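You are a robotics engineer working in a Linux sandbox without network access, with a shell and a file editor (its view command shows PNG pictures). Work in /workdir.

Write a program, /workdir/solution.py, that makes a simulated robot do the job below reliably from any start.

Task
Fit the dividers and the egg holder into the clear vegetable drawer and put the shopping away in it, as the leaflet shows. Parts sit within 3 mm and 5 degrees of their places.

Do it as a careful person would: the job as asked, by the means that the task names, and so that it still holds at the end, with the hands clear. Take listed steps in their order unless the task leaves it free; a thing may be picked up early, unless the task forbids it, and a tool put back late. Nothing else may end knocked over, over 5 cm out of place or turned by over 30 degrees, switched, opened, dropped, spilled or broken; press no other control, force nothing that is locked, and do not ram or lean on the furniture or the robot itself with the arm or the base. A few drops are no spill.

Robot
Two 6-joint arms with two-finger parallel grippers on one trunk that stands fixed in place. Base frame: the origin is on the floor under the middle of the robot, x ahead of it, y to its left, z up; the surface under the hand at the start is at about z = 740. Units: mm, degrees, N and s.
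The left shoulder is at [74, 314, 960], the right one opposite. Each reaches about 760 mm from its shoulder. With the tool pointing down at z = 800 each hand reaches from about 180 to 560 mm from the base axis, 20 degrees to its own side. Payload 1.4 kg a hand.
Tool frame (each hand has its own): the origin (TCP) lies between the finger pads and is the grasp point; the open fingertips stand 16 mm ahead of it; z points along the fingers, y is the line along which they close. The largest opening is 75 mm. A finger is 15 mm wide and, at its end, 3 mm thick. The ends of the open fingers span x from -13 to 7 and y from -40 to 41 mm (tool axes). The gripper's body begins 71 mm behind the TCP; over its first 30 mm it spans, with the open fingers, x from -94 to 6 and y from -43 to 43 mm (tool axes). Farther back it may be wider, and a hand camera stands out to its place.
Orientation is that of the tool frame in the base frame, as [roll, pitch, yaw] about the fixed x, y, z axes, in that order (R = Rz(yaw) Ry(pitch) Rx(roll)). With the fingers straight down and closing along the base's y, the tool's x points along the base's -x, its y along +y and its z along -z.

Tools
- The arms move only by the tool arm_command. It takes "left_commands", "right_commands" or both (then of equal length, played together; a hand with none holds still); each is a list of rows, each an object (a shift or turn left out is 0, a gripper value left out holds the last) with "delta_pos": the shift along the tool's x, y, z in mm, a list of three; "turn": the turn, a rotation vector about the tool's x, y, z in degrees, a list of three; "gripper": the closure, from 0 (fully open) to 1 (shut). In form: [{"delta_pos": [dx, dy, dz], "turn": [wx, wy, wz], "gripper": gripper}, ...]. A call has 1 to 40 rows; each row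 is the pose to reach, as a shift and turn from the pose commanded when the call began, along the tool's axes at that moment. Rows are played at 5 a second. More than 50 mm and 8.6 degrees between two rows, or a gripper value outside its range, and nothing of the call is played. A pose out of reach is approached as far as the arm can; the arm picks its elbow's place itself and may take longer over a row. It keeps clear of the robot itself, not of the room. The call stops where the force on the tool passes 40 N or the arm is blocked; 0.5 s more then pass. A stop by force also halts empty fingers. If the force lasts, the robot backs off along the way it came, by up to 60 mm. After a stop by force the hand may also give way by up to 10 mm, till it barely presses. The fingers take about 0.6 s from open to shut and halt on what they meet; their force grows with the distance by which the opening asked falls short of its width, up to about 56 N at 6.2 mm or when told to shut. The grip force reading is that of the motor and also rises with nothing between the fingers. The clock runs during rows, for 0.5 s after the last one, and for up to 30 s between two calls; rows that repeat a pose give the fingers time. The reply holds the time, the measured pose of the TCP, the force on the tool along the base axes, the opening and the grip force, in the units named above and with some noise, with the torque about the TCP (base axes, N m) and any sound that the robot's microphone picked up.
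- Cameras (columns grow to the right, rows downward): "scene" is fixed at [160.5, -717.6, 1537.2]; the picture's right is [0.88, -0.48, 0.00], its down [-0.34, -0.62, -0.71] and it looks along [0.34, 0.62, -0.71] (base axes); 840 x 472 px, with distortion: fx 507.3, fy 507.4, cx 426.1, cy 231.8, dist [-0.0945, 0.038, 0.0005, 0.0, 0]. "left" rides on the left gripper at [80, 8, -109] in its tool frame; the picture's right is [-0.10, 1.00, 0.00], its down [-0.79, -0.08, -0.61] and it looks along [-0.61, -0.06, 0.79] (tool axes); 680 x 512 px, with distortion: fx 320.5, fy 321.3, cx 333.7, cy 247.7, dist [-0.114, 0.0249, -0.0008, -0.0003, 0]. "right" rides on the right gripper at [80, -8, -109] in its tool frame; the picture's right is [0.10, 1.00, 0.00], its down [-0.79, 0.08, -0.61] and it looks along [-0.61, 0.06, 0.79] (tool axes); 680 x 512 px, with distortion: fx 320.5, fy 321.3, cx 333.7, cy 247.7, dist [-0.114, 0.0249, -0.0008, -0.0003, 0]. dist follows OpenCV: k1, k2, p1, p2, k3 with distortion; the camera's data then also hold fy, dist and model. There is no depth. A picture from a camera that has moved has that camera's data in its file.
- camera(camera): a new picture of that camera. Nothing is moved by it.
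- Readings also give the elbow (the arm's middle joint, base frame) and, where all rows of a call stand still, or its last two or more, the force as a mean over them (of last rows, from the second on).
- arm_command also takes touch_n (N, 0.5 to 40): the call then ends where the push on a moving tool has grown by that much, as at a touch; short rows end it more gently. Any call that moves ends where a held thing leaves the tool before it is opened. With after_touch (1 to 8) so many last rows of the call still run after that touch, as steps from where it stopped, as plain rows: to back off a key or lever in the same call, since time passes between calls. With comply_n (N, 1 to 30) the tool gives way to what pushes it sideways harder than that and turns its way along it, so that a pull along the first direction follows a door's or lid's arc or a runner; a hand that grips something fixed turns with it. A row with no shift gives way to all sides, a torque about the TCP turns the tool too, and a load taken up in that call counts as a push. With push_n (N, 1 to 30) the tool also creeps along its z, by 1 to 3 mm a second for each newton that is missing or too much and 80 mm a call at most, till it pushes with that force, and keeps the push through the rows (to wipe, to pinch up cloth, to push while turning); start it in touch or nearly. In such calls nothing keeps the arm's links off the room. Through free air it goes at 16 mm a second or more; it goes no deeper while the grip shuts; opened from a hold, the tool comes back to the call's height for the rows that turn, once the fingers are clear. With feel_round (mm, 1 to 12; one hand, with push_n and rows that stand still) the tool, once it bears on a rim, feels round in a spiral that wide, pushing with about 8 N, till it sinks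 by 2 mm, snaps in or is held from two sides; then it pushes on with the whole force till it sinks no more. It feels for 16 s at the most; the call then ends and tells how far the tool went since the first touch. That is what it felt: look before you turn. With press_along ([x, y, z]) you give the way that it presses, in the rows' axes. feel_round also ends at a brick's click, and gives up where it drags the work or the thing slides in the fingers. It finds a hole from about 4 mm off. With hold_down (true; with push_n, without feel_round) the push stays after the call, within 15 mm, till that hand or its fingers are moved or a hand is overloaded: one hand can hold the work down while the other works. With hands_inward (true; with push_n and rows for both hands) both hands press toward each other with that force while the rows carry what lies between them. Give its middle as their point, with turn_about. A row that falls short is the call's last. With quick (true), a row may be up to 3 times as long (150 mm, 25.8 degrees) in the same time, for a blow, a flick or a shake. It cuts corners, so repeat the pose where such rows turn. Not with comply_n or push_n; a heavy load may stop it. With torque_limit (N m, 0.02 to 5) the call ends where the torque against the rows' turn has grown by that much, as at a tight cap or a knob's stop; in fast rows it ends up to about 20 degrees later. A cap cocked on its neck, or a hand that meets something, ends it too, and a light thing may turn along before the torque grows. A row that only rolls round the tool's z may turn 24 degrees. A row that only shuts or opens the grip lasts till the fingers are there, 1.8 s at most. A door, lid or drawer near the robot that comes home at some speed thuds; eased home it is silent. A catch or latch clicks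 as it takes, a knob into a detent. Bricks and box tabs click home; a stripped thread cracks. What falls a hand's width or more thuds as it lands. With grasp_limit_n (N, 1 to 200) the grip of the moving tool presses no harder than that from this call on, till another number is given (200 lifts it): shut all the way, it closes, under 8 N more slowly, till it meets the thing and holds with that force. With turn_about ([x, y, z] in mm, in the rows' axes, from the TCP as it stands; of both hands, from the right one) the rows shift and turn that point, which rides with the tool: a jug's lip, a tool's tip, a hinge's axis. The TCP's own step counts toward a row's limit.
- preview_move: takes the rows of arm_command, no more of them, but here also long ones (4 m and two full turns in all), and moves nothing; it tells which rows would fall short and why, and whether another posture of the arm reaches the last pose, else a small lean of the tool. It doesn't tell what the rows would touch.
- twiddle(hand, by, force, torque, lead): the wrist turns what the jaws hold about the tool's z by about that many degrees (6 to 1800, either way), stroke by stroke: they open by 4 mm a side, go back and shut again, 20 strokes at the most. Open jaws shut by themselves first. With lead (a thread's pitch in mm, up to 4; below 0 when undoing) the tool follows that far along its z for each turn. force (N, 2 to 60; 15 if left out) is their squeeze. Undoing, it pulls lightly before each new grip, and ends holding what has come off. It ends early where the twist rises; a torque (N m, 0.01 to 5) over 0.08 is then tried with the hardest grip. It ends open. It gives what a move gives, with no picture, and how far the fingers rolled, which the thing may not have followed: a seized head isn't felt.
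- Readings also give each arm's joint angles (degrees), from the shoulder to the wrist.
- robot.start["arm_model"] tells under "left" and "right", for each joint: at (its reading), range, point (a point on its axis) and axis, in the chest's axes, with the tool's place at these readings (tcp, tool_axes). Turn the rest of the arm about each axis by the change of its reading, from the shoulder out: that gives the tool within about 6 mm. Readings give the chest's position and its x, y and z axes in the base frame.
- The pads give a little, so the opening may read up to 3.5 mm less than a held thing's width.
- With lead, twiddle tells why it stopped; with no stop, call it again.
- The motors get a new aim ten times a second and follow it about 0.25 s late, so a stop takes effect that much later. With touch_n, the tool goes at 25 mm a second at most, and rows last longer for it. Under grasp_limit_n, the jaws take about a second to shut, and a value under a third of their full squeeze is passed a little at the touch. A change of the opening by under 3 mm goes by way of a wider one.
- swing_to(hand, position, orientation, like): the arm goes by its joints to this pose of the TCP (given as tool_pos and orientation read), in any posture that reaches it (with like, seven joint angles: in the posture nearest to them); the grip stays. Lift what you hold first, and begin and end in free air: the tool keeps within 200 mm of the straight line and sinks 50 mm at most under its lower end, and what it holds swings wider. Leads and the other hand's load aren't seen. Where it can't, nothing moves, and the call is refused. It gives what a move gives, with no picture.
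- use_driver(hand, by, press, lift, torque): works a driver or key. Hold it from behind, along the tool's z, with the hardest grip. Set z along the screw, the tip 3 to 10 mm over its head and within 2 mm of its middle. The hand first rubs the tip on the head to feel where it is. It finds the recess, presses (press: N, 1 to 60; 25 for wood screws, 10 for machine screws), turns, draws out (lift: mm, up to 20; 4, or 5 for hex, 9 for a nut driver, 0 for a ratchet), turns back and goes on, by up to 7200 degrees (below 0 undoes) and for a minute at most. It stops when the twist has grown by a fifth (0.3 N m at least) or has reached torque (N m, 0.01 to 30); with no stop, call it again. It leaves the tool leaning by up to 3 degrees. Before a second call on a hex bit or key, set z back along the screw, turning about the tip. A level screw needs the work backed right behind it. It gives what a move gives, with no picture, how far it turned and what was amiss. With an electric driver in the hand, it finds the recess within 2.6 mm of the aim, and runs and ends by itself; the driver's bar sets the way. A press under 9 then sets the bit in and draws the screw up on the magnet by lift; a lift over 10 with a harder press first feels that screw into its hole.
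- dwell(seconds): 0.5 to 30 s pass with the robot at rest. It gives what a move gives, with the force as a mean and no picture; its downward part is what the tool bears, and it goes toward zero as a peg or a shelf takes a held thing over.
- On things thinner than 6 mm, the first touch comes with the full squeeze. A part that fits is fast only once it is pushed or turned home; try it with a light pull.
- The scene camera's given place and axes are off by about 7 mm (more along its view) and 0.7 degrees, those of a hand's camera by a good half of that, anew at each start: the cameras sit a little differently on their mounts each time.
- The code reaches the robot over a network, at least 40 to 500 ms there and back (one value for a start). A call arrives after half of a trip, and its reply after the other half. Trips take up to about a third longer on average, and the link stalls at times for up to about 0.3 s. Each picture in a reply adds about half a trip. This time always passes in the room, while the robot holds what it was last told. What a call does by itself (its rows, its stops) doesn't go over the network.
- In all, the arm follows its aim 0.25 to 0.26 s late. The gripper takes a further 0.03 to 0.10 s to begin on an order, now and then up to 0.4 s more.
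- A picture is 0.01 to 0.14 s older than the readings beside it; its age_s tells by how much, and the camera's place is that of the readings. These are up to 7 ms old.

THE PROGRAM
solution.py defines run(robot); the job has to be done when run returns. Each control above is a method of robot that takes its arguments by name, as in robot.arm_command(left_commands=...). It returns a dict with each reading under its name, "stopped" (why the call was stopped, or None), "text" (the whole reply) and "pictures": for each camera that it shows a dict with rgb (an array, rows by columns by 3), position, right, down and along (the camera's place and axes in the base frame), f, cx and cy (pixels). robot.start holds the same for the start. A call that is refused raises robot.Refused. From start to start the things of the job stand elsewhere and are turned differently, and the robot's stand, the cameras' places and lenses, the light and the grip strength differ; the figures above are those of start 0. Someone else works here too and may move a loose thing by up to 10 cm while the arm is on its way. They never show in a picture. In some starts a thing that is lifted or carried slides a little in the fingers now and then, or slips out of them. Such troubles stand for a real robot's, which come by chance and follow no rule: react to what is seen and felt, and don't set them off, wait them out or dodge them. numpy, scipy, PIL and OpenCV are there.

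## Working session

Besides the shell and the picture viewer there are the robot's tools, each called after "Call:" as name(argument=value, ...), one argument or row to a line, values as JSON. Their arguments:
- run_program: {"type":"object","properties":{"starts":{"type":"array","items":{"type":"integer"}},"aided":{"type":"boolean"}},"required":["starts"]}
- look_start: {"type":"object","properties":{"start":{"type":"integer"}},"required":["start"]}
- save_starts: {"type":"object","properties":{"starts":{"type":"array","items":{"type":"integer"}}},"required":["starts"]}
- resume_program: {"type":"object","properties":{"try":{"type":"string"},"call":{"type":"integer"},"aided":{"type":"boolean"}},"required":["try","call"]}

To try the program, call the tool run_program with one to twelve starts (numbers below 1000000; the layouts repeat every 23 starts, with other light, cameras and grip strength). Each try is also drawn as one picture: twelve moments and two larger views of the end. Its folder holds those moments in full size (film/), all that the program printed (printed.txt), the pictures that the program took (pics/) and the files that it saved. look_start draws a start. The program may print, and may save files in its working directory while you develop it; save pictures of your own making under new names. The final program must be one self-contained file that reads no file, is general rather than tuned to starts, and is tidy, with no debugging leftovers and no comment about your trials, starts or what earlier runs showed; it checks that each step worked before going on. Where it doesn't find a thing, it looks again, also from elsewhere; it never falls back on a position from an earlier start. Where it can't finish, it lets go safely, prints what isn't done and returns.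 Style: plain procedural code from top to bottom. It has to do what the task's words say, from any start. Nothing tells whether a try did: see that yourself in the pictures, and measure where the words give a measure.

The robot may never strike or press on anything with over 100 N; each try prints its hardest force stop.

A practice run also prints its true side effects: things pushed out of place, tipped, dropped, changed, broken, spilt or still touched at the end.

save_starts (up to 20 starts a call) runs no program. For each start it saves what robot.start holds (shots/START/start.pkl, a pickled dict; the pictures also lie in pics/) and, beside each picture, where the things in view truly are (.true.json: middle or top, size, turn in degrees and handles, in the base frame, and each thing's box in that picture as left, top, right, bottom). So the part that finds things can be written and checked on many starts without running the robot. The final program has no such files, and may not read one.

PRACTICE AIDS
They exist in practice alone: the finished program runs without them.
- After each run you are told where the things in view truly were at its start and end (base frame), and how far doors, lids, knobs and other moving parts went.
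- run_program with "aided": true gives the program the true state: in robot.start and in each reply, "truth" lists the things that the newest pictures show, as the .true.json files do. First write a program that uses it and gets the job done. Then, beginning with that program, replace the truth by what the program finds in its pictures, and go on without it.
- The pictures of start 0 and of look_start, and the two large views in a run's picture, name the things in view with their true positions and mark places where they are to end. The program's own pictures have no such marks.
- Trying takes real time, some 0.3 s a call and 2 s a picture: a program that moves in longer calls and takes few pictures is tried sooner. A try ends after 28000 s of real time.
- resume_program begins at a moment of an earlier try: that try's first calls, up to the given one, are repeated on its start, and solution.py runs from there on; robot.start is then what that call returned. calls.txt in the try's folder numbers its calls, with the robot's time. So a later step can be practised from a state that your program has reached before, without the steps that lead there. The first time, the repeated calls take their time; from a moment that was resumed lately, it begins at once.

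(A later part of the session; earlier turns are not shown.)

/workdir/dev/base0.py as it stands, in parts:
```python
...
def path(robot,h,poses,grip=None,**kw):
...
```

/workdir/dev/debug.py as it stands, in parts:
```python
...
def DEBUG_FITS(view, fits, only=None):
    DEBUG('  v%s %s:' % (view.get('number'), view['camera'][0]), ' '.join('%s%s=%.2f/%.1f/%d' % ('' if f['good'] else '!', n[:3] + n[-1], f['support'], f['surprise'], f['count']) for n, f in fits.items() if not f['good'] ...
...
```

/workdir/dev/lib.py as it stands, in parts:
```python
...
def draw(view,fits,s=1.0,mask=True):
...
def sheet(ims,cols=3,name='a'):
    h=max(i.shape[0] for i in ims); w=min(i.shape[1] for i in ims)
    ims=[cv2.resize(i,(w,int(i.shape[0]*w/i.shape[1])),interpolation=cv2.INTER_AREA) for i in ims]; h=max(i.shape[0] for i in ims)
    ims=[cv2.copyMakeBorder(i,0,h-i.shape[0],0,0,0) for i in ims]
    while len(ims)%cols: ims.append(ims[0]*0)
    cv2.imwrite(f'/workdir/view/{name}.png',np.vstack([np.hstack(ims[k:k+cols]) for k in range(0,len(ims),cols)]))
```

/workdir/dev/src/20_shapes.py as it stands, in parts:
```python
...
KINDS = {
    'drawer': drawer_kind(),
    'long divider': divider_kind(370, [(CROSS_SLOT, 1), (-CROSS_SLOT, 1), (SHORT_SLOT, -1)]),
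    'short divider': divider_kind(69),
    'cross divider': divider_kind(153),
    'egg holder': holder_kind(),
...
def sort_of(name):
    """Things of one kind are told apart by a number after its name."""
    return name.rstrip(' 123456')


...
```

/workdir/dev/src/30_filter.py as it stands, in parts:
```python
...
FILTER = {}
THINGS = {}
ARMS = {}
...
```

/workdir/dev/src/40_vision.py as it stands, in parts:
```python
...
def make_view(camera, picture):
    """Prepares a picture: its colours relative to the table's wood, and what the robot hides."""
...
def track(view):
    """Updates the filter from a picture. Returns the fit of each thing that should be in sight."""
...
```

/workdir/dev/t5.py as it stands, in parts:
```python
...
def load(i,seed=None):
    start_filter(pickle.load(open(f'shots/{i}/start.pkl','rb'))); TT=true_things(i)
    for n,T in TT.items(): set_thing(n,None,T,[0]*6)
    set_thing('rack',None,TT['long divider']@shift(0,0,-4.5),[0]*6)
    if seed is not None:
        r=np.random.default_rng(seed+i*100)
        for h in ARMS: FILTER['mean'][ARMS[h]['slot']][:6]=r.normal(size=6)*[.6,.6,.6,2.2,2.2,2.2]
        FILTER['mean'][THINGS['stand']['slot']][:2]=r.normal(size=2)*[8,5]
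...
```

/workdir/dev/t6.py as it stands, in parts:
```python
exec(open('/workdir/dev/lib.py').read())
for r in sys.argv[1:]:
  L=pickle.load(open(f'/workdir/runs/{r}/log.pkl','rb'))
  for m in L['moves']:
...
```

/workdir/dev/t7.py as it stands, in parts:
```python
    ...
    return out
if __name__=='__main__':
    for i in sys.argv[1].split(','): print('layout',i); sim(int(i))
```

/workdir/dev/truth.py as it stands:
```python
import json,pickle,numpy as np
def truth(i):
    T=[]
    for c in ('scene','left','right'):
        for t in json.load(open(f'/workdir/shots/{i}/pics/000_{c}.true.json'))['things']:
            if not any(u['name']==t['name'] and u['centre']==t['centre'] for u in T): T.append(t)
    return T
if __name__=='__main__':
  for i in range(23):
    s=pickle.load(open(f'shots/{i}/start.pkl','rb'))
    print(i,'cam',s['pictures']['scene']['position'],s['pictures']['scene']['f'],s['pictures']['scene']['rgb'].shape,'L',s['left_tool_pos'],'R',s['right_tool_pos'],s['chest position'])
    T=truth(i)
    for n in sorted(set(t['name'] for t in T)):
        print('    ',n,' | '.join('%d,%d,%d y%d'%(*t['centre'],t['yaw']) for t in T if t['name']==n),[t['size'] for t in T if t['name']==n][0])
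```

```bash
cd /workdir && cat dev/src/80_job.py dev/debug.py dev/build.py dev/lib.py
```

```text
# ---------------------------------------------------------------- handling one thing

# How far a thing may be from where it is thought to be in the fingers, along the tool's axes.
GRIPPED_SD = [1.5, 0.3, 1.5, 0.7, 1.5, 0.5]
CARRIED_SD = [1.5, 0.1, 2, 0.2, 2.5, 0.2]
SLID_SD = [6, 0.3, 8, 0.7, 10, 0.7]


def is_part(name):
    return sort_of(name) not in SHOPPING


def hover_over(robot, hand, tool, way, least):
    """Travels to a place over a pose, as high as a hand should pass over things if the arm reaches."""
    heights = span(least, max(least, 85), 10)
    q = joints_for(hand, moved(tool, heights[:, None] * way))
    room = joint_room(q)
    if room[0] < 0:
        raise Setback('out of reach for the %s arm' % hand)
    travel(robot, hand, q[np.flatnonzero(room >= min(room[0], 4))[-1]])


def take(robot, name, plan):
    """Looks at a thing from close by, grips it and lifts it."""
    hand, grip = plan['hand'], GRIPS[sort_of(name)]
    arm, planned = ARMS[hand], where(name)
    tool = planned @ plan['grasp']
    way, lift = finger_way(tool), level_above(name, planned) - planned[2, 3]
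    park(robot, OTHER[hand])
    hover_over(robot, hand, tool, way, lift)
    set_fingers(robot, hand, best_opening(name, tool, plan['width'], 6))
    glide(robot, hand, moved(tool, 50 * way))
    loosen(name, [1.5, 1.5, 0, 0, 0, 0.5 * bool(THINGS[name]['kind']['period'])])
    if not look(robot, hand, name):
        THINGS[name]['lost'] = True
        raise Setback('the %s is not where it was' % name)
    if norm(where(name)[:3, 3] - planned[:3, 3]) > 7:
        raise Setback('the %s has moved' % name)
    tool = where(name) @ plan['grasp']
    settle(robot, hand, moved(tool, 22 * way), 1.0)
    glide(robot, hand, tool, 6)
    DEBUG('   at grasp, miss', to_six(inverse(tool) @ where(hand)), 'opening', arm['opening'])
    if miss(hand, tool) > 6:
        THINGS[name]['lost'] = True
        raise Setback('the fingers met something on their way to the %s' % name)
    set_fingers(robot, hand, 0, grip['force'])
    DEBUG('   gripped', arm['opening'], 'miss', to_six(inverse(tool) @ where(hand)))
    if not plan['width'] * 0.75 - 4 < arm['opening'] < plan['width'] + 4:
        THINGS[name]['lost'] = True
        raise Setback('the fingers did not close on the %s' % name)
    arm.update(holds=name, load=grip['mass'], gripped=arm['opening'])
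    THINGS[name]['taken from'] = where(name)
    set_thing(name, hand, inverse(plan['grasp']), np.zeros(6))
    loosen(name, GRIPPED_SD, where(hand))
    glide(robot, hand, moved(tool, lift * Z))


def check_hold(robot, hand, cameras, sd):
    """Sees where the thing sits in the fingers now."""
    name = ARMS[hand]['holds']
    loosen(name, sd, where(hand))
    seen = [look(robot, camera, name, (SLID_SD, where(hand))) for camera in cameras]
    if not any(seen):
        raise Setback('the %s is not seen in the fingers' % name)


def tool_to_put(hand, pose):
    """The pose of the hand that puts what it holds at this pose."""
    return pose @ relative(hand, ARMS[hand]['holds'])


def bring_over(robot, hand, goals):
    """Carries the held thing over the goal that suits its present seat in the fingers best.
    Returns the poses of its release and of its rest, in the frame of the goals' parent."""
    name, parent = ARMS[hand]['holds'], goals['parent']
    for _ in range(3):
        grasp, turns = relative(hand, name), turns_of(name)
        best, _ = plan_release(name, hand, turns @ grasp, np.array([ARMS[hand]['gripped'] + 2]), np.zeros(1), goals, 60)
        if best is None:
            raise Setback('there is no room to put the %s down' % name)
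        release, rest = (goals[key][best[0]] @ turns[best[1], 0] for key in ('releases', 'rests'))
        pose = where(parent) @ release
        tool = tool_to_put(hand, pose)
        hover_over(robot, hand, tool, Z, level_above(name, pose) - pose[2, 3])
        cameras = [hand]
        if 'divider' in name:
            cameras += watch(robot, OTHER[hand], pose, tool)
        check_hold(robot, hand, cameras, CARRIED_SD)
        DEBUG('   slid', to_six(inverse(relative(hand, name)) @ grasp), 'doubt', doubt(name, parent or 'drawer'))
        if norm(to_six(inverse(grasp) @ relative(hand, name))) < 6:
            break
    return release, rest, cameras


def watch(robot, hand, pose, busy_tool):
    """Brings the free hand to where it sees a divider go in; returns the cameras to watch with."""
    busy = OTHER[hand]
    others = robot_balls(busy, np.array([ARMS[busy]['joints'], joints_for(busy, busy_tool)])).reshape(-1, 4)
    q = viewpoint(hand, pose[:3, 3] + 80 * Z, 330, others, face=pose[:3, 1])
    if q is None:
        return ['scene']
    travel(robot, hand, q)
    return [hand]


def off_by(name, pose):
    """How far the two ends of a thing's underside are from where they should be, along its axes."""
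    ends = THINGS[name]['kind']['solids'][0, 3] * np.array([X, -X])
    return carry(inverse(pose) @ where(name), ends) - ends


def lower(robot, hand, parent, release, cameras):
    """Lowers the held thing in stages, and makes good at each what the pictures show."""
    name = ARMS[hand]['holds']
    stages = [88, 72, 45] if 'divider' in name else [22]
    for up in stages:
        for attempt in range(4):
            settle(robot, hand, tool_to_put(hand, moved(where(parent) @ release, up * Z)), 0.7, 8)
            loosen('drawer', [0.4, 0.4, 0, 0, 0, 0.1])
            check_hold(robot, hand, cameras[-1:], np.array(CARRIED_SD) / 3)
            off = off_by(name, moved(where(parent) @ release, up * Z))
            DEBUG('   stage', up, 'off', off.ravel(), 'doubt', doubt(name, parent or 'drawer'))
            if abs(off[:, :2]).max() < (1.2 if is_part(name) else 2.5) and abs(off[:, 2]).max() < 3:
                break
            if off[:, 2].max() > 5:
                raise Setback('the %s does not go down' % name)
    tool = tool_to_put(hand, where(parent) @ release)
    glide(robot, hand, tool, 6)
    DEBUG('   at release, miss', to_six(inverse(tool) @ where(hand)))
    if miss(hand, tool) > 7:
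        raise Setback('the %s does not go down' % name)


def let_go(robot, hand, parent, rest):
    """Opens the fingers as far as there is room and draws the hand out."""
    arm = ARMS[hand]
    name, tool = arm['holds'], where(hand)
    drop = max(where(name)[2, 3] - (where(parent) @ rest)[2, 3], 0)
    set_fingers(robot, hand, best_opening(name, tool, arm['gripped'] + 2, 4))
    arm.update(holds=None, load=0.0)
    rolls = 3 + drop / 2 if sort_of(name) in ('egg', 'mandarin', 'radish') else 0.7
    set_thing(name, parent, rest, [1.5 + drop / 6, 1.5 + drop / 6, 1, rolls, rolls * (sort_of(name) == 'egg') + 0.3, 0.7 + drop / 10])
    glide(robot, hand, moved(tool, max(level_above(name, where(name)) + 12 - tool[2, 3], 45) * finger_way(tool)))


def inspect(robot, hand, name):
    """Looks at a thing from where its outline is in good sight; tells whether it was seen."""
    point = carry(where(name), THINGS[name]['kind']['solids'][:1, :3] * 1.8)[0]
    for turn in (0, 45, -45):
        q = viewpoint(hand, point, 230 + THINGS[name]['kind']['size'] / 2, robot_balls(OTHER[hand]), turn)
        if q is not None:
            travel(robot, hand, q)
            if look(robot, hand, name, ([6, 6, 5, 5, 5, 5],)):
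                return True
    return False


def still_holds(hand):
    arm = ARMS[hand]
    return arm['holds'] is not None and arm['opening'] > 0.7 * arm['gripped'] - 1


def draw_out(robot, hand):
    """Raises the hand, with what it holds, out from among the things, as far as it reaches."""
    tool, name = where(hand), ARMS[hand]['holds']
    lowest = robot_balls(hand)[:, 2].min()
    way = Z if name else finger_way(tool)
    heights = span(0, max(TABLE_Z + 95 - lowest, 0), 5)
    heights = heights[np.cumprod(joint_room(joints_for(hand, moved(tool, heights[:, None] * way))) > 0) > 0]
    if len(heights) > 1:
        glide(robot, hand, moved(tool, heights[-1] * way))


def move_thing(robot, name, goals, plan):
    """Takes a thing and puts it down at one of the goals, with a few tries at the latter."""
    hand = plan['hand']
    take(robot, name, plan)
    for tries_left in (2, 1, 0):
        try:
            release, rest, cameras = bring_over(robot, hand, goals)
            lower(robot, hand, goals['parent'], release, cameras)
            break
        except Setback as setback:
            if not (tries_left and still_holds(hand)):
                raise
            print('again: %s' % setback)
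            draw_out(robot, hand)
    let_go(robot, hand, goals['parent'], rest)
    if not look(robot, cameras[-1], name) and not inspect(robot, hand, name):
        THINGS[name]['lost'] = True
    DEBUG('   ends', to_six(inverse(where(goals['parent']) @ rest) @ where(name)), 'in drawer', relative(name, 'drawer')[:3, 3], in_place(name))


def put_away(robot, name):
    """One move of a thing: to its place or, where that can't be done with one grip, to a stopover."""
    goals = goals_of(name)
    plan = plan_move(name, goals, 30 if is_part(name) or THINGS[name].get('stopovers') else 16)
    if plan is None and 'divider' not in name:
        THINGS[name]['stopovers'] = True
        goals = stopovers(name)
        plan = plan_move(name, goals, 50)
    if plan is None:
        raise Setback('no way to take the %s was found' % name)
    DEBUG(name, 'to', goals['parent'], plan['hand'], 'cost %.1f' % plan['cost'], np.round(plan['parts'], 1), 'grasp', plan['grasp'][:3, 3], 'tilt %.0f' % (180 - slant(plan['grasp'])), 'call', len(_LOG['plays']))
    move_thing(robot, name, goals, plan)


def free_hands(robot):
    """After a setback: puts back what is still held, and gets the fingers clear."""
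    for hand, arm in ARMS.items():
        name = arm['holds']
        if still_holds(hand):
            draw_out(robot, hand)
            back = THINGS[name]['taken from'][None]
            release, rest, cameras = bring_over(robot, hand, dict(parent=None, rests=back, releases=back, costs=np.zeros(1)))
            lower(robot, hand, None, release, cameras)
            let_go(robot, hand, None, rest)
        elif name:
            arm.update(holds=None, load=0.0)
            hang_on(name, None)
            THINGS[name]['lost'] = True
        elif robot_balls(hand)[:, 2].min() < TABLE_Z + 90:
            set_fingers(robot, hand, min(arm['opening'] + 5, FULL_OPEN))
        draw_out(robot, hand)


def put_all_away(robot, names):
    """Works on things of one sort till all are in place; tells whether they are."""
    setbacks = 0
    while setbacks < 3 + len(names):
        left = [name for name in names if not in_place(name)]
        if not left:
            return True
        name = min(left, key=lambda name: THINGS[name].get('moves', 0))
        try:
            free_hands(robot)
            for other in list(THINGS):
                if THINGS[other].get('lost'):
                    seek(robot, other)
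            if THINGS[name].get('lost') or THINGS[name].get('moves', 0) > 6:
                raise Setback('the %s is not found or does not stay' % name)
            if not in_place(name):
                THINGS[name]['moves'] = THINGS[name].get('moves', 0) + 1
                put_away(robot, name)
        except Setback as setback:
            print('setback: %s' % setback)
            DEBUG('SETBACK', setback)
            setbacks += 1
    return False


def run(robot):
    start_filter(robot.start)
    for hand in ARMS:
        resync(robot, hand)
    survey(robot)
    steps = [['long divider'], ['short divider'], ['cross divider 1', 'cross divider 2'], ['egg holder']]
    for names in steps + [all_named(sort) for sort in SHOPPING]:
        if not put_all_away(robot, names):
            print('not done: %s and all that follows' % sort_of(names[0]))
            break
    for hand in ARMS:
        park(robot, hand)
    DEBUG_END()
import pickle as _pickle, time as _time
np.set_printoptions(suppress=True, precision=2, linewidth=220)
_LOG = dict(moves=[], plays=[], views=[], notes=[])
def DEBUG(*a, **k):
    if a and a[0] is not None:
        if '__OFFLINE__' in globals(): print(*a, **k)
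        else:
            with open('debug.txt', 'a') as f: print(*a, **k, file=f)
def _state():
    return dict(mean=FILTER['mean'].copy(), cov=FILTER['cov'].astype(np.float32), arms={h: {k: (v.copy() if hasattr(v, 'copy') else v) for k, v in a.items()} for h, a in ARMS.items()},
                things={n: {k: v for k, v in t.items() if k != 'kind'} for n, t in THINGS.items()})
def DEBUG_PLAY(hand, tools, gripper, options, reply):
    _LOG['plays'].append(dict(hand=hand, tools=tools, gripper=gripper, options=options, reply={k: v for k, v in reply.items() if k not in ('pictures', 'truth')}))
    extra = [l for l in reply['text'].split('\n') if any(w in l.lower() for w in ('sound', 'thud', 'click', 'crack', 'short', 'heard'))]
    if reply['stopped'] or extra: DEBUG('   call', len(_LOG['plays']), 't', reply['time_s'], reply['stopped'], extra)
def DEBUG_MOVE(hand, path, step):
    a = ARMS[hand]
    _LOG['moves'].append(dict(hand=hand, path=np.array(path), step=step, q=a['joints'].copy(), aim=backward(hand, a['aim']), way=a['way'].copy(), droop=a['droop'].copy(), load=a['load'], play=len(_LOG['plays'])))
def DEBUG_VIEW(view, reply):
    view['number'] = len(_LOG['views'])
    _LOG['views'].append(dict(camera=view['camera'], picture={k: v for k, v in view['picture'].items() if k != 'rgb'}, truth=reply.get('truth'), state=_state(), play=len(_LOG['plays'])))
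def DEBUG_FITS(view, fits, only=None):
    DEBUG('  v%s %s:' % (view.get('number'), view['camera'][0]), ' '.join('%s%s=%.2f/%.1f/%d' % ('' if f['good'] else '!', n[:3] + n[-1], f['support'], f['surprise'], f['count']) for n, f in fits.items() if not f['good'] or only is None or n in only))
def DEBUG_END():
    _LOG['end'] = _state(); _LOG['poses'] = {n: where(n) for n in THINGS}
    _pickle.dump(_LOG, open('log.pkl', 'wb')); print('cpu %.0f s, calls %d, views %d' % (_time.process_time(), len(_LOG['plays']), len(_LOG['views'])))
import glob,sys,re
parts=[open(f).read().rstrip('\n')+'\n' for f in sorted(glob.glob('/workdir/dev/src/*.py'))]
src='\n\n'.join(parts)
if 'final' in sys.argv:
    src=src.replace(",\n                DEBUG=(edges, outward, at, normal, scale, offset, close[best], rate))",")")
    src=''.join(l for l in src.splitlines(True) if 'DEBUG' not in l)
else:
    src+='\n\n'+open('/workdir/dev/debug.py').read()
    for f in sys.argv[1:]: src+='\n\n'+open(f).read()
open('/workdir/solution.py','w').write(src); compile(src,'solution.py','exec'); print(len(src.splitlines()),'lines')
import glob,pickle,sys,time,os
sys.path.insert(0,'/workdir/dev')
__OFFLINE__=1
for f in sorted(glob.glob('/workdir/dev/src/*.py')): exec(compile(open(f).read(),f,'exec'))
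exec(open('/workdir/dev/debug.py').read())
np.set_printoptions(suppress=True,precision=2,linewidth=200)
from truth import truth
def true_things(i):
    out={};n={}
    for t in truth(i%23):
        nm={'vegetable drawer':'drawer','brown egg':'egg'}.get(t['name'],t['name']); c=t['centre']
        if nm not in KINDS: continue
        yaw=t['yaw']+{'drawer':90,'egg holder':90}.get(nm,180 if 'divider' in nm else 0)
        T=shift(c[0],c[1],t['foot_top_z'][0])@spin(Z,float(yaw))
        if nm=='drawer': T=T@shift(6,0,0)
        if nm in('egg','mandarin','cross divider'): n[nm]=n.get(nm,0)+1; nm+=' %d'%n[nm]
        out[nm]=T
    return out
def set_arms(e):
    for h in SIDE:
        c=e['cmd'][h]; T=shift(*c[0]); T[:3,:3]=c[1]; ARMS[h]['aim']=T; take_reading(h,read_pose(e['state'],h)); ARMS[h]['opening']=e['state'][h+'_grip_width']
def draw(view,fits,s=1.0,mask=True):
    im=(255*(view['picture']['rgb'][:,:,::-1]/255.)**.7).astype(np.uint8)
    if mask: im[view['masked']]=(im[view['masked']]*.7+[40,0,0]).astype(np.uint8)
    im=cv2.resize(im,None,fx=s,fy=s,interpolation=cv2.INTER_CUBIC); txt=[]
    for n,f in fits.items():
        edges,outward,at,normal,scale,offset,close,rate=f['DEBUG']
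        P=at+normal*(rate@f['change'])[:,None]
        for p,c in zip(P,close.max(1)):
            cv2.circle(im,tuple((((p+.5)*s-.5)*8).astype(int).tolist()),int(7),(0,255,0) if c>.3 else (0,0,255),-1,16,3)
        txt.append(('%s %.2f'%(n[:9],f['support']),P.mean(0)*s,f.get('good',1)))
    flip=view['camera']!='scene camera'
    if flip: im=np.ascontiguousarray(im[::-1,::-1])
    for t,p,g in txt:
        if flip: p=np.array(im.shape[1::-1])-p
        cv2.putText(im,t,(int(p[0])-30,int(p[1])),0,.4,(0,255,255) if g else (255,0,255),1,16)
    return im
def sheet(ims,cols=3,name='a'):
    h=max(i.shape[0] for i in ims); w=min(i.shape[1] for i in ims)
    ims=[cv2.resize(i,(w,int(i.shape[0]*w/i.shape[1])),interpolation=cv2.INTER_AREA) for i in ims]; h=max(i.shape[0] for i in ims)
    ims=[cv2.copyMakeBorder(i,0,h-i.shape[0],0,0,0) for i in ims]
    while len(ims)%cols: ims.append(ims[0]*0)
    cv2.imwrite(f'/workdir/view/{name}.png',np.vstack([np.hstack(ims[k:k+cols]) for k in range(0,len(ims),cols)]))
```

```bash
cd /workdir && ls runs/014_start3 && ls runs/014_start3/pics | wc -l && cut -c1-190 runs/014_start3/debug.txt | sed -n 45,260p
```

```text
calls.txt
debug.txt
film
film.png
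log.pkl
pics
printed.txt
solution.py
200
long divider to drawer right cost 0.4 [0.3 0.  0. ] grasp [-1.73  0.   59.  ] tilt 30 call 21
  v17 r: drar=0.57/2.5/170 lonr=0.81/0.3/61
   at grasp, miss [-0.33  0.68  0.71 -0.18  0.15  0.08] opening 28.3
   gripped 3.6 miss [0.52 0.53 1.17 0.07 0.07 0.01]
  v18 r: drar=0.61/2.0/194 !lonr=0.33/1.4/51 !rad1=0.30/0.4/53 !egg5=0.38/0.4/13
  v19 l: drar=0.62/1.6/129 lonr=0.80/0.9/138
   slid [ 0.85 -0.09 -1.44  0.83 -0.17 -0.48] doubt [0.37 0.36 0.57 0.29 0.17 0.2 ]
  v20 l: drar=0.62/0.9/128 lonr=0.77/3.4/142
   stage 88 off [ 2.12  3.52 -1.58  2.13  0.77  0.03] doubt [0.4  0.44 0.54 0.25 0.16 0.17]
  v21 l: drar=0.62/0.5/129 lonr=0.81/0.4/146
   stage 88 off [-0.16  0.69 -0.66 -0.15 -0.49  0.53] doubt [0.4  0.46 0.52 0.24 0.15 0.16]
  v22 l: drar=0.63/0.4/129 lonr=0.85/2.0/131
   stage 72 off [ 1.12  1.37  0.41  1.13 -0.9   0.7 ] doubt [0.42 0.48 0.54 0.23 0.16 0.16]
  v23 l: drar=0.63/0.2/131 lonr=0.87/0.4/133
   stage 72 off [-0.66 -2.11  1.82 -0.65  0.24  0.34] doubt [0.41 0.46 0.52 0.22 0.15 0.15]
  v24 l: drar=0.60/0.5/127 lonr=0.86/0.8/132
   stage 72 off [ 0.35 -0.37  3.54  0.36  0.11  1.47] doubt [0.41 0.46 0.51 0.22 0.15 0.15]
  v25 l: drar=0.63/0.5/130 lonr=0.85/1.0/138
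   stage 72 off [ 0.15 -0.85  4.51  0.15 -1.92  4.08] doubt [0.41 0.46 0.51 0.22 0.15 0.15]
  v26 l: drar=0.57/0.4/178 lonr=0.86/1.1/122
   stage 45 off [-0.71 -0.24 -0.3  -0.71 -0.4   0.09] doubt [0.47 0.49 0.56 0.21 0.17 0.16]
   at release, miss [-0.98  0.46  0.02  0.19 -0.05 -0.24]
  v27 l: drar=0.60/0.2/181 lonr=0.89/0.4/106
   ends [ 0.31 -0.45 -0.12 -0.01 -0.    0.09] in drawer [42.45  0.31  2.88] True
short divider to drawer right cost 0.3 [0.2 0.  0. ] grasp [-1.81  0.   57.15] tilt 25 call 60
  v28 r: drar=0.66/2.7/189 shor=0.79/1.3/48
   at grasp, miss [-1.32  0.02 -0.08  0.18 -0.49  0.24] opening 27.9
   gripped 3.1 miss [ 0.67 -0.08  0.11  0.1   0.15  0.21]
  v29 r: drar=0.68/1.0/133 shor=0.63/0.9/42
  v30 l: drar=0.61/1.6/156 shor=0.65/1.9/38
   slid [ 0.85 -0.09 -1.01  0.29 -2.11 -0.08] doubt [0.64 0.35 0.61 0.29 0.79 0.34]
  v31 l: drar=0.63/0.7/157 shor=0.65/1.6/35
   stage 88 off [-2.32  2.    0.82 -2.32  1.61  1.35] doubt [0.76 0.66 0.66 0.3  0.7  0.33]
  v32 l: drar=0.62/0.6/156 shor=0.71/1.5/37
   stage 88 off [-0.4  -0.75 -1.79 -0.4  -0.75 -1.05] doubt [0.78 0.69 0.66 0.29 0.68 0.31]
  v33 l: drar=0.64/0.5/158 shor=0.65/0.8/37
   stage 72 off [-1.31  0.94  0.35 -1.31  1.    1.14] doubt [0.82 0.75 0.71 0.28 0.68 0.3 ]
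  v34 l: drar=0.63/0.4/160 shor=0.57/0.4/35
   stage 72 off [0.59 2.33 2.28 0.59 2.45 2.26] doubt [0.85 0.76 0.74 0.28 0.7  0.3 ]
  v35 l: drar=0.63/0.5/161 shor=0.64/0.6/35
   stage 72 off [ 0.28 -0.68 -1.78  0.29 -0.67 -1.46] doubt [0.85 0.76 0.77 0.28 0.71 0.29]
  v36 l: drar=0.58/0.4/144 shor=0.73/1.2/25
   stage 45 off [-0.1  -1.98  0.27 -0.09 -1.77  0.64] doubt [0.98 0.8  0.81 0.28 0.8  0.29]
  v37 l: drar=0.58/0.6/143 shor=0.76/1.2/22
   stage 45 off [-0.77 -0.54 -1.58 -0.77 -0.62 -2.24] doubt [1.02 0.8  0.85 0.28 0.86 0.29]
   at release, miss [ 1.79 -0.02 -1.33  0.19  0.27 -0.36]
  v38 l: drar=0.59/1.0/137 shor=0.82/0.8/11
   ends [-0.37 -0.86  0.25  0.2  -0.02  0.08] in drawer [ 80.4  -51.71   3.25] True
cross divider 1 to drawer right cost 0.1 [0.1 0.  0. ] grasp [-1.97  0.   57.65] tilt 10 call 102
  v39 r: drar=0.71/0.8/155 cro1=0.94/0.4/57 !egg6=0.36/0.3/13
   at grasp, miss [ 1.54  0.92  2.19 -0.41  0.05 -0.06] opening 28.1
   gripped 3.1 miss [ 1.73  0.44  3.29 -0.33 -0.04 -0.16]
  v40 r: drar=0.64/0.7/243 cro1=0.74/0.7/56
  v41 l: drar=0.61/1.2/150 cro1=0.72/2.2/79
   slid [ 1.13  0.   -3.46  0.37 -0.09 -0.3 ] doubt [0.36 0.31 0.41 0.19 0.28 0.21]
  v42 l: drar=0.63/0.8/151 cro1=0.75/1.5/76
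   stage 88 off [-0.42  0.88 -0.17 -0.41 -0.32 -0.21] doubt [0.4  0.53 0.39 0.2  0.28 0.22]
  v43 l: drar=0.63/0.8/173 cro1=0.76/1.6/78
   stage 72 off [-0.48  0.02 -1.96 -0.48 -0.29 -2.69] doubt [0.41 0.58 0.42 0.19 0.29 0.22]
  v44 l: drar=0.62/0.8/165 cro1=0.75/1.7/69
   stage 45 off [ 0.34 -0.13  0.05  0.34 -0.56  1.18] doubt [0.44 0.62 0.45 0.19 0.32 0.22]
   at release, miss [-1.09 -0.36 -0.47 -0.23  0.12  0.22]
  v45 l: drar=0.62/0.4/163 cro1=0.78/0.6/63 !shor=0.37/0.8/14
   ends [-0.39 -0.53  0.09  0.04 -0.05 -0.2 ] in drawer [-38.65 -63.07   3.09] True
cross divider 2 to drawer right cost 0.2 [0.1 0.  0. ] grasp [-1.88  0.   57.32] tilt 20 call 132
  v46 r: drar=0.73/2.3/146 cro2=0.94/0.8/54
   at grasp, miss [-0.89 -1.4   0.62 -0.08 -0.03 -0.33] opening 27.9
   gripped 3.1 miss [-0.36 -0.46  1.25  0.06  0.22 -0.24]
  v47 r: drar=0.75/1.7/138 cro2=0.75/1.1/61 !egg5=0.38/0.3/32
  v48 l: drar=0.73/1.2/193 cro2=0.67/1.6/62
   slid [ 2.67 -0.22 -1.76  0.26 -0.01 -0.05] doubt [0.54 0.31 0.48 0.19 0.33 0.18]
  v49 l: drar=0.74/0.6/194 cro2=0.70/1.2/62
   stage 88 off [-0.88 -0.09 -2.23 -0.88 -0.92 -2.56] doubt [0.59 0.46 0.47 0.19 0.32 0.18]
  v50 l: drar=0.74/0.4/190 cro2=0.72/0.9/60
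   stage 72 off [ 1.37 -0.41  0.92  1.38 -0.76 -0.5 ] doubt [0.64 0.53 0.53 0.19 0.34 0.18]
  v51 l: drar=0.74/0.3/186 cro2=0.74/0.6/63
   stage 72 off [-1.13  0.39 -1.31 -1.13  0.82 -1.18] doubt [0.65 0.53 0.53 0.19 0.33 0.18]
  v52 l: drar=0.73/0.2/179 cro2=0.74/0.9/50
   stage 45 off [-0.06 -1.01 -0.45 -0.06 -1.71 -0.56] doubt [0.73 0.58 0.61 0.19 0.38 0.19]
  v53 l: drar=0.73/0.3/177 cro2=0.75/0.9/47
   stage 45 off [-0.79  0.36  0.27 -0.79 -0.14  0.22] doubt [0.74 0.57 0.62 0.19 0.39 0.19]
   at release, miss [ 1.11  0.78 -1.12  0.06 -0.06 -0.43]
  v54 l: drar=0.74/0.4/178 cro2=0.86/0.8/33
   ends [-0.87  0.01 -0.37  0.16  0.04  0.25] in drawer [-39.35  62.55   2.63] True
egg holder to drawer left cost 0.5 [0.5 0.  0. ] grasp [-2.34  0.   45.81] tilt 5 call 168
  v55 l: eggr=0.88/1.1/297 !egg4=0.27/0.7/40 !egg6=0.29/0.3/32
   at grasp, miss [ 1.37  1.37  0.82 -0.21  0.24  0.39] opening 26.9
   gripped 3.1 miss [ 1.69  0.67  1.5  -0.01  0.12  0.42]
  v56 l: drar=0.54/1.1/173 eggr=0.64/0.8/252
   slid [ 0.08  0.09 -1.25 -0.22 -0.12  0.11] doubt [0.34 0.3  0.33 0.23 0.24 0.18]
  v57 l: drar=0.58/1.2/151 eggr=0.61/0.5/255 !egg5=0.35/0.2/34
   stage 22 off [ 2.16 -2.03  2.45  2.17 -1.09  1.49] doubt [0.35 0.26 0.3  0.18 0.23 0.14]
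  v58 l: drar=0.62/1.4/176 eggr=0.65/1.2/241 !egg5=0.37/0.6/36
   stage 22 off [-0.9   1.36 -0.02 -0.9   1.1  -0.37] doubt [0.35 0.24 0.3  0.15 0.22 0.13]
  v59 l: drar=0.61/2.0/165 eggr=0.63/0.9/255 !egg5=0.38/0.4/36
   stage 22 off [1.16 0.87 1.9  1.16 1.05 1.97] doubt [0.35 0.23 0.29 0.14 0.22 0.12]
   at release, miss [-0.47  0.37 -1.48 -0.6  -0.15 -0.04]
  v60 l: drar=0.54/0.6/177 eggr=0.63/1.8/277 !egg3=0.34/0.3/10
   ends [0.01 1.19 1.54 0.04 0.04 0.07] in drawer [-38.49 126.94   4.54] True
egg 1 to egg holder left cost 2.2 [1.7 0.3 0. ] grasp [ 2.73 -0.48 33.79] tilt 5 call 196
  v61 l: drar=0.74/2.3/78 !rad1=0.30/1.5/27 egg1=0.71/0.2/42
   at grasp, miss [-0.49  0.98 -0.04  0.05 -0.12  0.4 ] opening 67.2
   gripped 41.4 miss [-0.11  0.3   2.23 -0.24  0.35  0.54]
  v62 l: drar=0.70/0.3/193 !rad1=0.03/0.5/10 egg1=0.60/0.9/30
   slid [ 0.23  0.06 -1.29 -0.06  1.54 -0.  ] doubt [0.69 0.54 1.1  0.77 2.03 0.56]
  v63 l: drar=0.75/0.5/172 egg1=0.53/1.3/20
   stage 22 off [-6.42  2.7  -8.74 -6.42  2.66 -8.33] doubt [1.34 0.64 1.74 1.19 4.32 0.89]
  v64 l: drar=0.77/1.2/170 egg1=0.51/0.4/22
   stage 22 off [-0.8   1.38  0.18 -0.8   1.43 -0.16] doubt [0.99 0.55 1.43 1.01 3.26 0.89]
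   at release, miss [ 1.23 -0.22  0.14  0.02  0.23 -0.22]
  v65 l: drar=0.75/1.5/166 egg1=0.86/1.2/25
   ends [ 0.87  0.74 -0.42  3.12  1.04 -0.03] in drawer [-39.54 154.51  14.85] True
egg 2 to egg holder left cost 2.5 [1.7 0.6 0. ] grasp [ 0.74  4.2  33.18] tilt 15 call 217
  v66 l: drar=0.78/1.8/88 egg2=0.69/0.6/44 !egg4=0.23/0.4/47
   at grasp, miss [ 1.38 -1.97  0.75  0.12  0.35  0.02] opening 64.3
   gripped 41.4 miss [ 1.85 -2.05  4.05 -0.08  0.27 -0.51]
  v67 l: drar=0.66/1.2/156 egg2=0.57/2.4/34
   slid [-4.13 -0.01  2.28  0.1  -2.63 -0.02] doubt [0.49 0.7  0.84 2.18 0.76 0.56]
  v68 l: drar=0.58/1.1/120 !cro2=0.33/0.2/23 !egg2=0.40/0.8/33
  v69 l: drar=0.52/0.8/160 egg2=0.61/0.9/33
   slid [-2.37  0.01  6.    0.31 -1.09 -0.03] doubt [0.56 1.01 1.54 4.77 1.25 0.9 ]
  v70 l: drar=0.52/0.8/159 egg2=0.56/0.7/33
   slid [-1.25  0.04  0.96  0.29  1.38 -0.06] doubt [0.5  0.92 1.41 3.95 1.13 0.92]
  v71 l: drar=0.56/1.0/130 !cro1=0.22/0.1/22 !cro2=0.29/0.2/21 egg2=0.46/0.6/35
   stage 22 off [-1.77  0.52  0.03 -1.76  0.27  0.21] doubt [0.44 0.74 1.16 3.21 1.   0.92]
   at release, miss [-0.48 -2.08  0.61  0.22  0.13 -0.19]
  v72 l: drar=0.66/1.0/108 !eggr=0.22/1.8/230 !egg1=0.18/0.5/34 egg2=0.85/1.9/33
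   ends [-0.94  2.44 -0.23 -0.15  3.32 -0.02] in drawer [-40.11 102.23  14.79] True
egg 3 to egg holder left cost 5.3 [2. 1. 0.] grasp [-2.13  0.58 33.95] tilt 6 call 243
  v73 l: egg3=0.73/0.1/42 !egg4=0.16/1.1/13 !egg5=0.14/1.2/16 !egg6=0.37/1.1/28
   at grasp, miss [ 0.15  0.2  -0.98 -0.13  0.41 -0.23] opening 53.3
   gripped 40.9 miss [-0.36  0.86  0.46 -0.25  0.47 -0.61]
  v74 l: drar=0.73/2.7/278 !eggr=0.13/0.6/79 !egg1=0.27/0.8/28 egg3=0.79/0.8/30
   slid [ 1.43 -0.02 -0.07 -0.1   0.88  0.  ] doubt [0.66 0.54 0.98 0.75 1.97 0.59]
  v75 l: drar=0.72/0.8/273 !eggr=0.24/0.8/61 !egg1=0.15/0.5/15 egg3=0.66/0.3/23 !egg5=0.33/1.0/38
   stage 22 off [1.03 0.38 3.56 1.03 0.38 3.38] doubt [0.7  0.48 0.9  0.71 1.93 0.59]
  v76 l: drar=0.73/2.2/265 !eggr=0.26/0.7/62 !egg1=0.14/0.7/13 egg3=0.58/0.1/19 !egg5=0.38/1.5/40
   stage 22 off [-0.5   0.35 -1.2  -0.5   0.54 -1.11] doubt [0.81 0.47 0.88 0.7  1.94 0.59]
   at release, miss [ 0.86 -0.97 -2.35 -0.35  0.2   0.05]
  v77 l: drar=0.76/1.7/281 !eggr=0.21/1.0/97 !egg1=0.19/0.4/19 egg3=0.74/1.3/26 !egg5=0.35/1.4/34
   ends [-0.37  2.41 -0.01 -2.63 -1.95 -0.02] in drawer [-85.7  102.36  15.14] True
egg 4 to egg holder left cost 4.0 [2. 0. 0.] grasp [-4.32 -2.56 32.73] tilt 21 call 267
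  v78 l: egg4=0.57/2.4/47 !egg5=0.22/0.7/22
   at grasp, miss [ 3.29 -2.42 -0.51  0.41  0.34 -0.01] opening 67.2
   gripped 41.8 miss [ 3.99 -3.2   2.96  0.29  0.33  0.02]
  v79 l: drar=0.78/2.0/102 !eggr=0.29/1.5/124 !egg1=0.13/0.6/27 egg4=0.57/2.4/33 !egg5=0.38/1.2/37
   slid [-3.82 -0.07  2.9   0.25 -2.88 -0.03] doubt [0.73 0.68 0.73 1.69 1.95 0.63]
  v80 l: drar=0.69/1.1/98 !eggr=0.28/2.6/97 !egg1=0.15/0.9/48 egg4=0.49/0.4/29 !egg5=0.26/0.6/28
   stage 22 off [-2.34 -3.07  0.3  -2.34 -2.79  0.18] doubt [0.65 0.62 0.73 1.65 1.91 0.63]
  v81 l: drar=0.71/1.2/101 !eggr=0.27/2.3/95 !egg1=0.18/1.7/46 egg4=0.46/0.5/33 !egg5=0.26/0.4/28
   stage 22 off [-0.14 -0.15 -0.5  -0.14 -0.31 -0.21] doubt [0.6  0.58 0.75 1.62 1.87 0.63]
   at release, miss [ 0.3  -2.93 -0.07  0.28 -0.06  0.71]
  v82 l: drar=0.73/0.5/111 !eggr=0.31/2.0/93 !egg1=0.12/0.2/33 egg4=0.44/1.9/37 !egg5=0.32/1.2/32
   ends [-2.37  0.44 -0.49  3.25 -3.01 -0.03] in drawer [  7.05 102.21  14.4 ] True
egg 5 to None left cost 3.4 [1.9 0.  0.8] grasp [-6.23  0.   31.79] tilt 30 call 291
  v83 l: drar=0.69/1.8/37 egg5=0.60/0.5/48
   at grasp, miss [-1.99 -3.14 -1.01  0.36 -0.08  0.55] opening 66.8
   gripped 41.8 miss [ 1.15 -4.15  1.81  0.63  0.05  0.76]
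  v84 l: drar=0.76/1.2/74 !egg5=0.35/2.6/35
  v85 l: drar=0.75/1.1/73 !egg5=0.37/2.0/35
  v86 l: drar=0.72/3.3/74 !carn=0.81/8.0/330 egg5=0.42/2.1/35
   slid [-6.27 -0.24 21.33  0.75 -3.65 -0.23] doubt [1.93 0.66 0.72 1.02 6.44 1.17]
  v87 l: drar=0.80/0.5/83 !egg5=0.38/0.7/42
SETBACK the egg 5 is not seen in the fingers
  v88 l: drar=0.67/0.7/58 !egg5=0.36/1.3/42
SETBACK the egg 5 is not seen in the fingers
  v89 l: drar=0.70/0.5/59 !egg5=0.34/0.5/42
SETBACK the egg 5 is not seen in the fingers
  v90 l: drar=0.68/0.9/60 !egg5=0.36/1.2/42
SETBACK the egg 5 is not seen in the fingers
  v91 l: drar=0.68/0.3/59 !egg5=0.35/1.5/42
SETBACK the egg 5 is not seen in the fingers
  v92 l: drar=0.69/0.7/64 !egg5=0.38/1.2/42
SETBACK the egg 5 is not seen in the fingers
  v93 l: drar=0.68/0.5/58 !egg5=0.38/0.4/42
SETBACK the egg 5 is not seen in the fingers
  v94 l: drar=0.69/1.8/60 egg5=0.46/1.5/42
   slid [-12.39  -0.35  -4.24  -1.73  18.52   1.25] doubt [1.6  0.7  1.   1.17 5.65 1.95]
  v95 l: drar=0.66/1.0/37 !egg5=0.33/2.7/38
SETBACK the egg 5 is not seen in the fingers
  v96 l: drar=0.66/1.2/39 !egg5=0.27/1.9/38
SETBACK the egg 5 is not seen in the fingers
```

```bash
cd /workdir && cat > dev/replay.py <<'EOF'
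exec(open('/workdir/dev/lib.py').read())
import re
def load_run(run):
    d=glob.glob('/workdir/runs/%s*'%run)[0]; L=pickle.load(open(d+'/log.pkl','rb'))
    calls=[l for l in open(d+'/calls.txt')]
    nums=[int(re.match(r'\s*(\d+)',l).group(1)) for l in calls if re.match(r'\s*\d+',l) and 'camera' in l]
    L['dir']=d; L['nums']=nums[-len(L['views']):] if L['views'] else []
    return L
def set_state(s):
    THINGS.clear(); ARMS.clear()
    FILTER.update(mean=s['mean'].copy(),cov=s['cov'].astype(float))
    for h,a in s['arms'].items(): ARMS[h]={k:(v.copy() if hasattr(v,'copy') else v) for k,v in a.items()}
    for n,t in s['things'].items(): THINGS[n]=dict(t,kind=KINDS['fingers'] if 'fingers' in n else KINDS.get(sort_of(n)))
def get_view(L,k,state=True):
    v=L['views'][k]; cam=v['camera'].split()[0]
    if state: set_state(v['state'])
    f=glob.glob(L['dir']+'/pics/%03d_%s.*g'%(L['nums'][k],cam))[0]
    pic=dict(v['picture'],rgb=cv2.imread(f)[:,:,::-1].copy())
    view=make_view(cam,pic); view['number']=k
    return view
if __name__=='__main__' and len(sys.argv)>2 and sys.argv[0].endswith('replay.py'):
    L=load_run(sys.argv[1]); ims=[]
    for k in map(int,sys.argv[2].split(',')):
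        view=get_view(L,k); fits=track(view); DEBUG_FITS(view,fits)
        im=draw(view,fits,1.0,'nomask' not in sys.argv); cv2.putText(im,'v%d'%k,(5,20),0,.7,(255,255,255),2); ims.append(im)
    sheet(ims,int(sys.argv[3]) if len(sys.argv)>3 else 2)
EOF
head -30 runs/014_start3/calls.txt | cut -c1-150; ls runs/014_start3/pics | head; python3 dev/replay.py 014 63,68,72,74,79,84 2
```

```text
1 0.8 s swing_to
2 1.6 s swing_to
3 5.7 s arm_command
4 7.4 s arm_command
5 11.2 s arm_command
6 11.3 s camera
7 14.7 s arm_command
8 14.8 s camera
9 18.3 s arm_command
10 18.4 s camera
11 21.3 s arm_command
12 21.4 s camera
13 24.0 s arm_command
14 24.1 s camera
15 27.2 s arm_command
16 27.4 s camera
17 31.1 s arm_command
18 31.2 s camera
19 33.8 s arm_command
20 33.9 s camera
21 36.6 s arm_command
22 36.7 s camera
23 40.5 s arm_command
24 43.7 s arm_command
25 43.8 s camera
26 47.4 s arm_command
27 47.5 s camera
28 50.4 s arm_command
29 50.5 s camera
30 53.0 s arm_command
000_left.json
000_left.png
000_right.json
000_right.png
000_scene.json
000_scene.png
008_scene.json
008_scene.png
010_left.json
010_left.pngTraceback (most recent call last):
  File "/workdir/dev/replay.py", line 24, in <module>
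    view=get_view(L,k); fits=track(view); DEBUG_FITS(view,fits)
  File "/workdir/dev/replay.py", line 17, in get_view
    f=glob.glob(L['dir']+'/pics/%03d_%s.*g'%(L['nums'][k],cam))[0]
      ~~~~~~~~~~~~~~~~~~~~~~~~~~~~~~~~~~~~~~~~~~~~~~~~~~~~~~~~~^^^
IndexError: list index out of range
```

```bash
cd /workdir && python3 - <<'EOF'
import re
s=open('dev/replay.py').read()
s=s.replace("""    calls=[l for l in open(d+'/calls.txt')]
    nums=[int(re.match(r'\\s*(\\d+)',l).group(1)) for l in calls if re.match(r'\\s*\\d+',l) and 'camera' in l]
""","""    nums=sorted(int(os.path.basename(f).split('_')[0]) for f in glob.glob(d+'/pics/*.json'))
""")
open('dev/replay.py','w').write(s)
EOF
python3 dev/replay.py 014 63,68,72,74,79,84 2
```

```text
  v63 l: leat=0.74/0.2/28 drar=0.75/1.0/171 lonr=0.81/0.2/24 carn=0.94/0.4/24 eggr=0.62/1.0/66 cro2=0.71/1.2/16 !egg1=0.27/0.3/20 bot1=0.65/0.9/11
  v68 l: leat=0.68/0.6/27 drar=0.60/1.0/121 lonr=0.84/0.5/39 eggr=0.42/2.5/212 cro1=0.52/0.1/17 !cro2=0.32/0.3/23 shor=0.54/0.7/9 egg1=0.91/0.8/34 !egg2=0.38/0.6/33 bot1=0.70/0.9/17
  v72 l: leat=0.77/0.0/15 drar=0.66/1.0/108 lonr=0.96/0.5/36 !eggr=0.22/1.8/230 cro1=0.60/0.5/55 cro2=0.94/0.2/27 !egg1=0.18/0.5/34 egg2=0.85/1.9/33
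  v74 l: leat=0.77/0.4/21 drar=0.73/2.7/278 lonr=0.89/1.2/58 carn=0.86/4.2/196 !eggr=0.13/0.6/79 cro1=0.77/1.2/66 cro2=0.85/0.6/31 man2=0.90/0.2/19 !egg1=0.27/0.8/28 egg3=0.79/0.8/30 egg5=0.41/0.9/33 bot1=0.73/0.1/29
  v79 l: leat=0.79/0.4/23 drar=0.78/2.0/102 lonr=0.86/0.7/94 carn=0.79/2.0/113 !eggr=0.29/1.5/124 cro1=0.81/0.2/68 cro2=0.65/0.6/57 shor=0.77/0.6/16 man2=0.80/0.5/10 !egg1=0.13/0.6/27 egg2=0.87/0.9/34 egg4=0.57/2.4/33 !egg5=0.38/1.2/37 bot1=0.73/0.3/29
  v84 l: leat=0.74/0.5/30 drar=0.73/0.6/74 carn=0.83/4.2/333 !egg5=0.16/0.6/35 egg6=0.46/2.7/46
```

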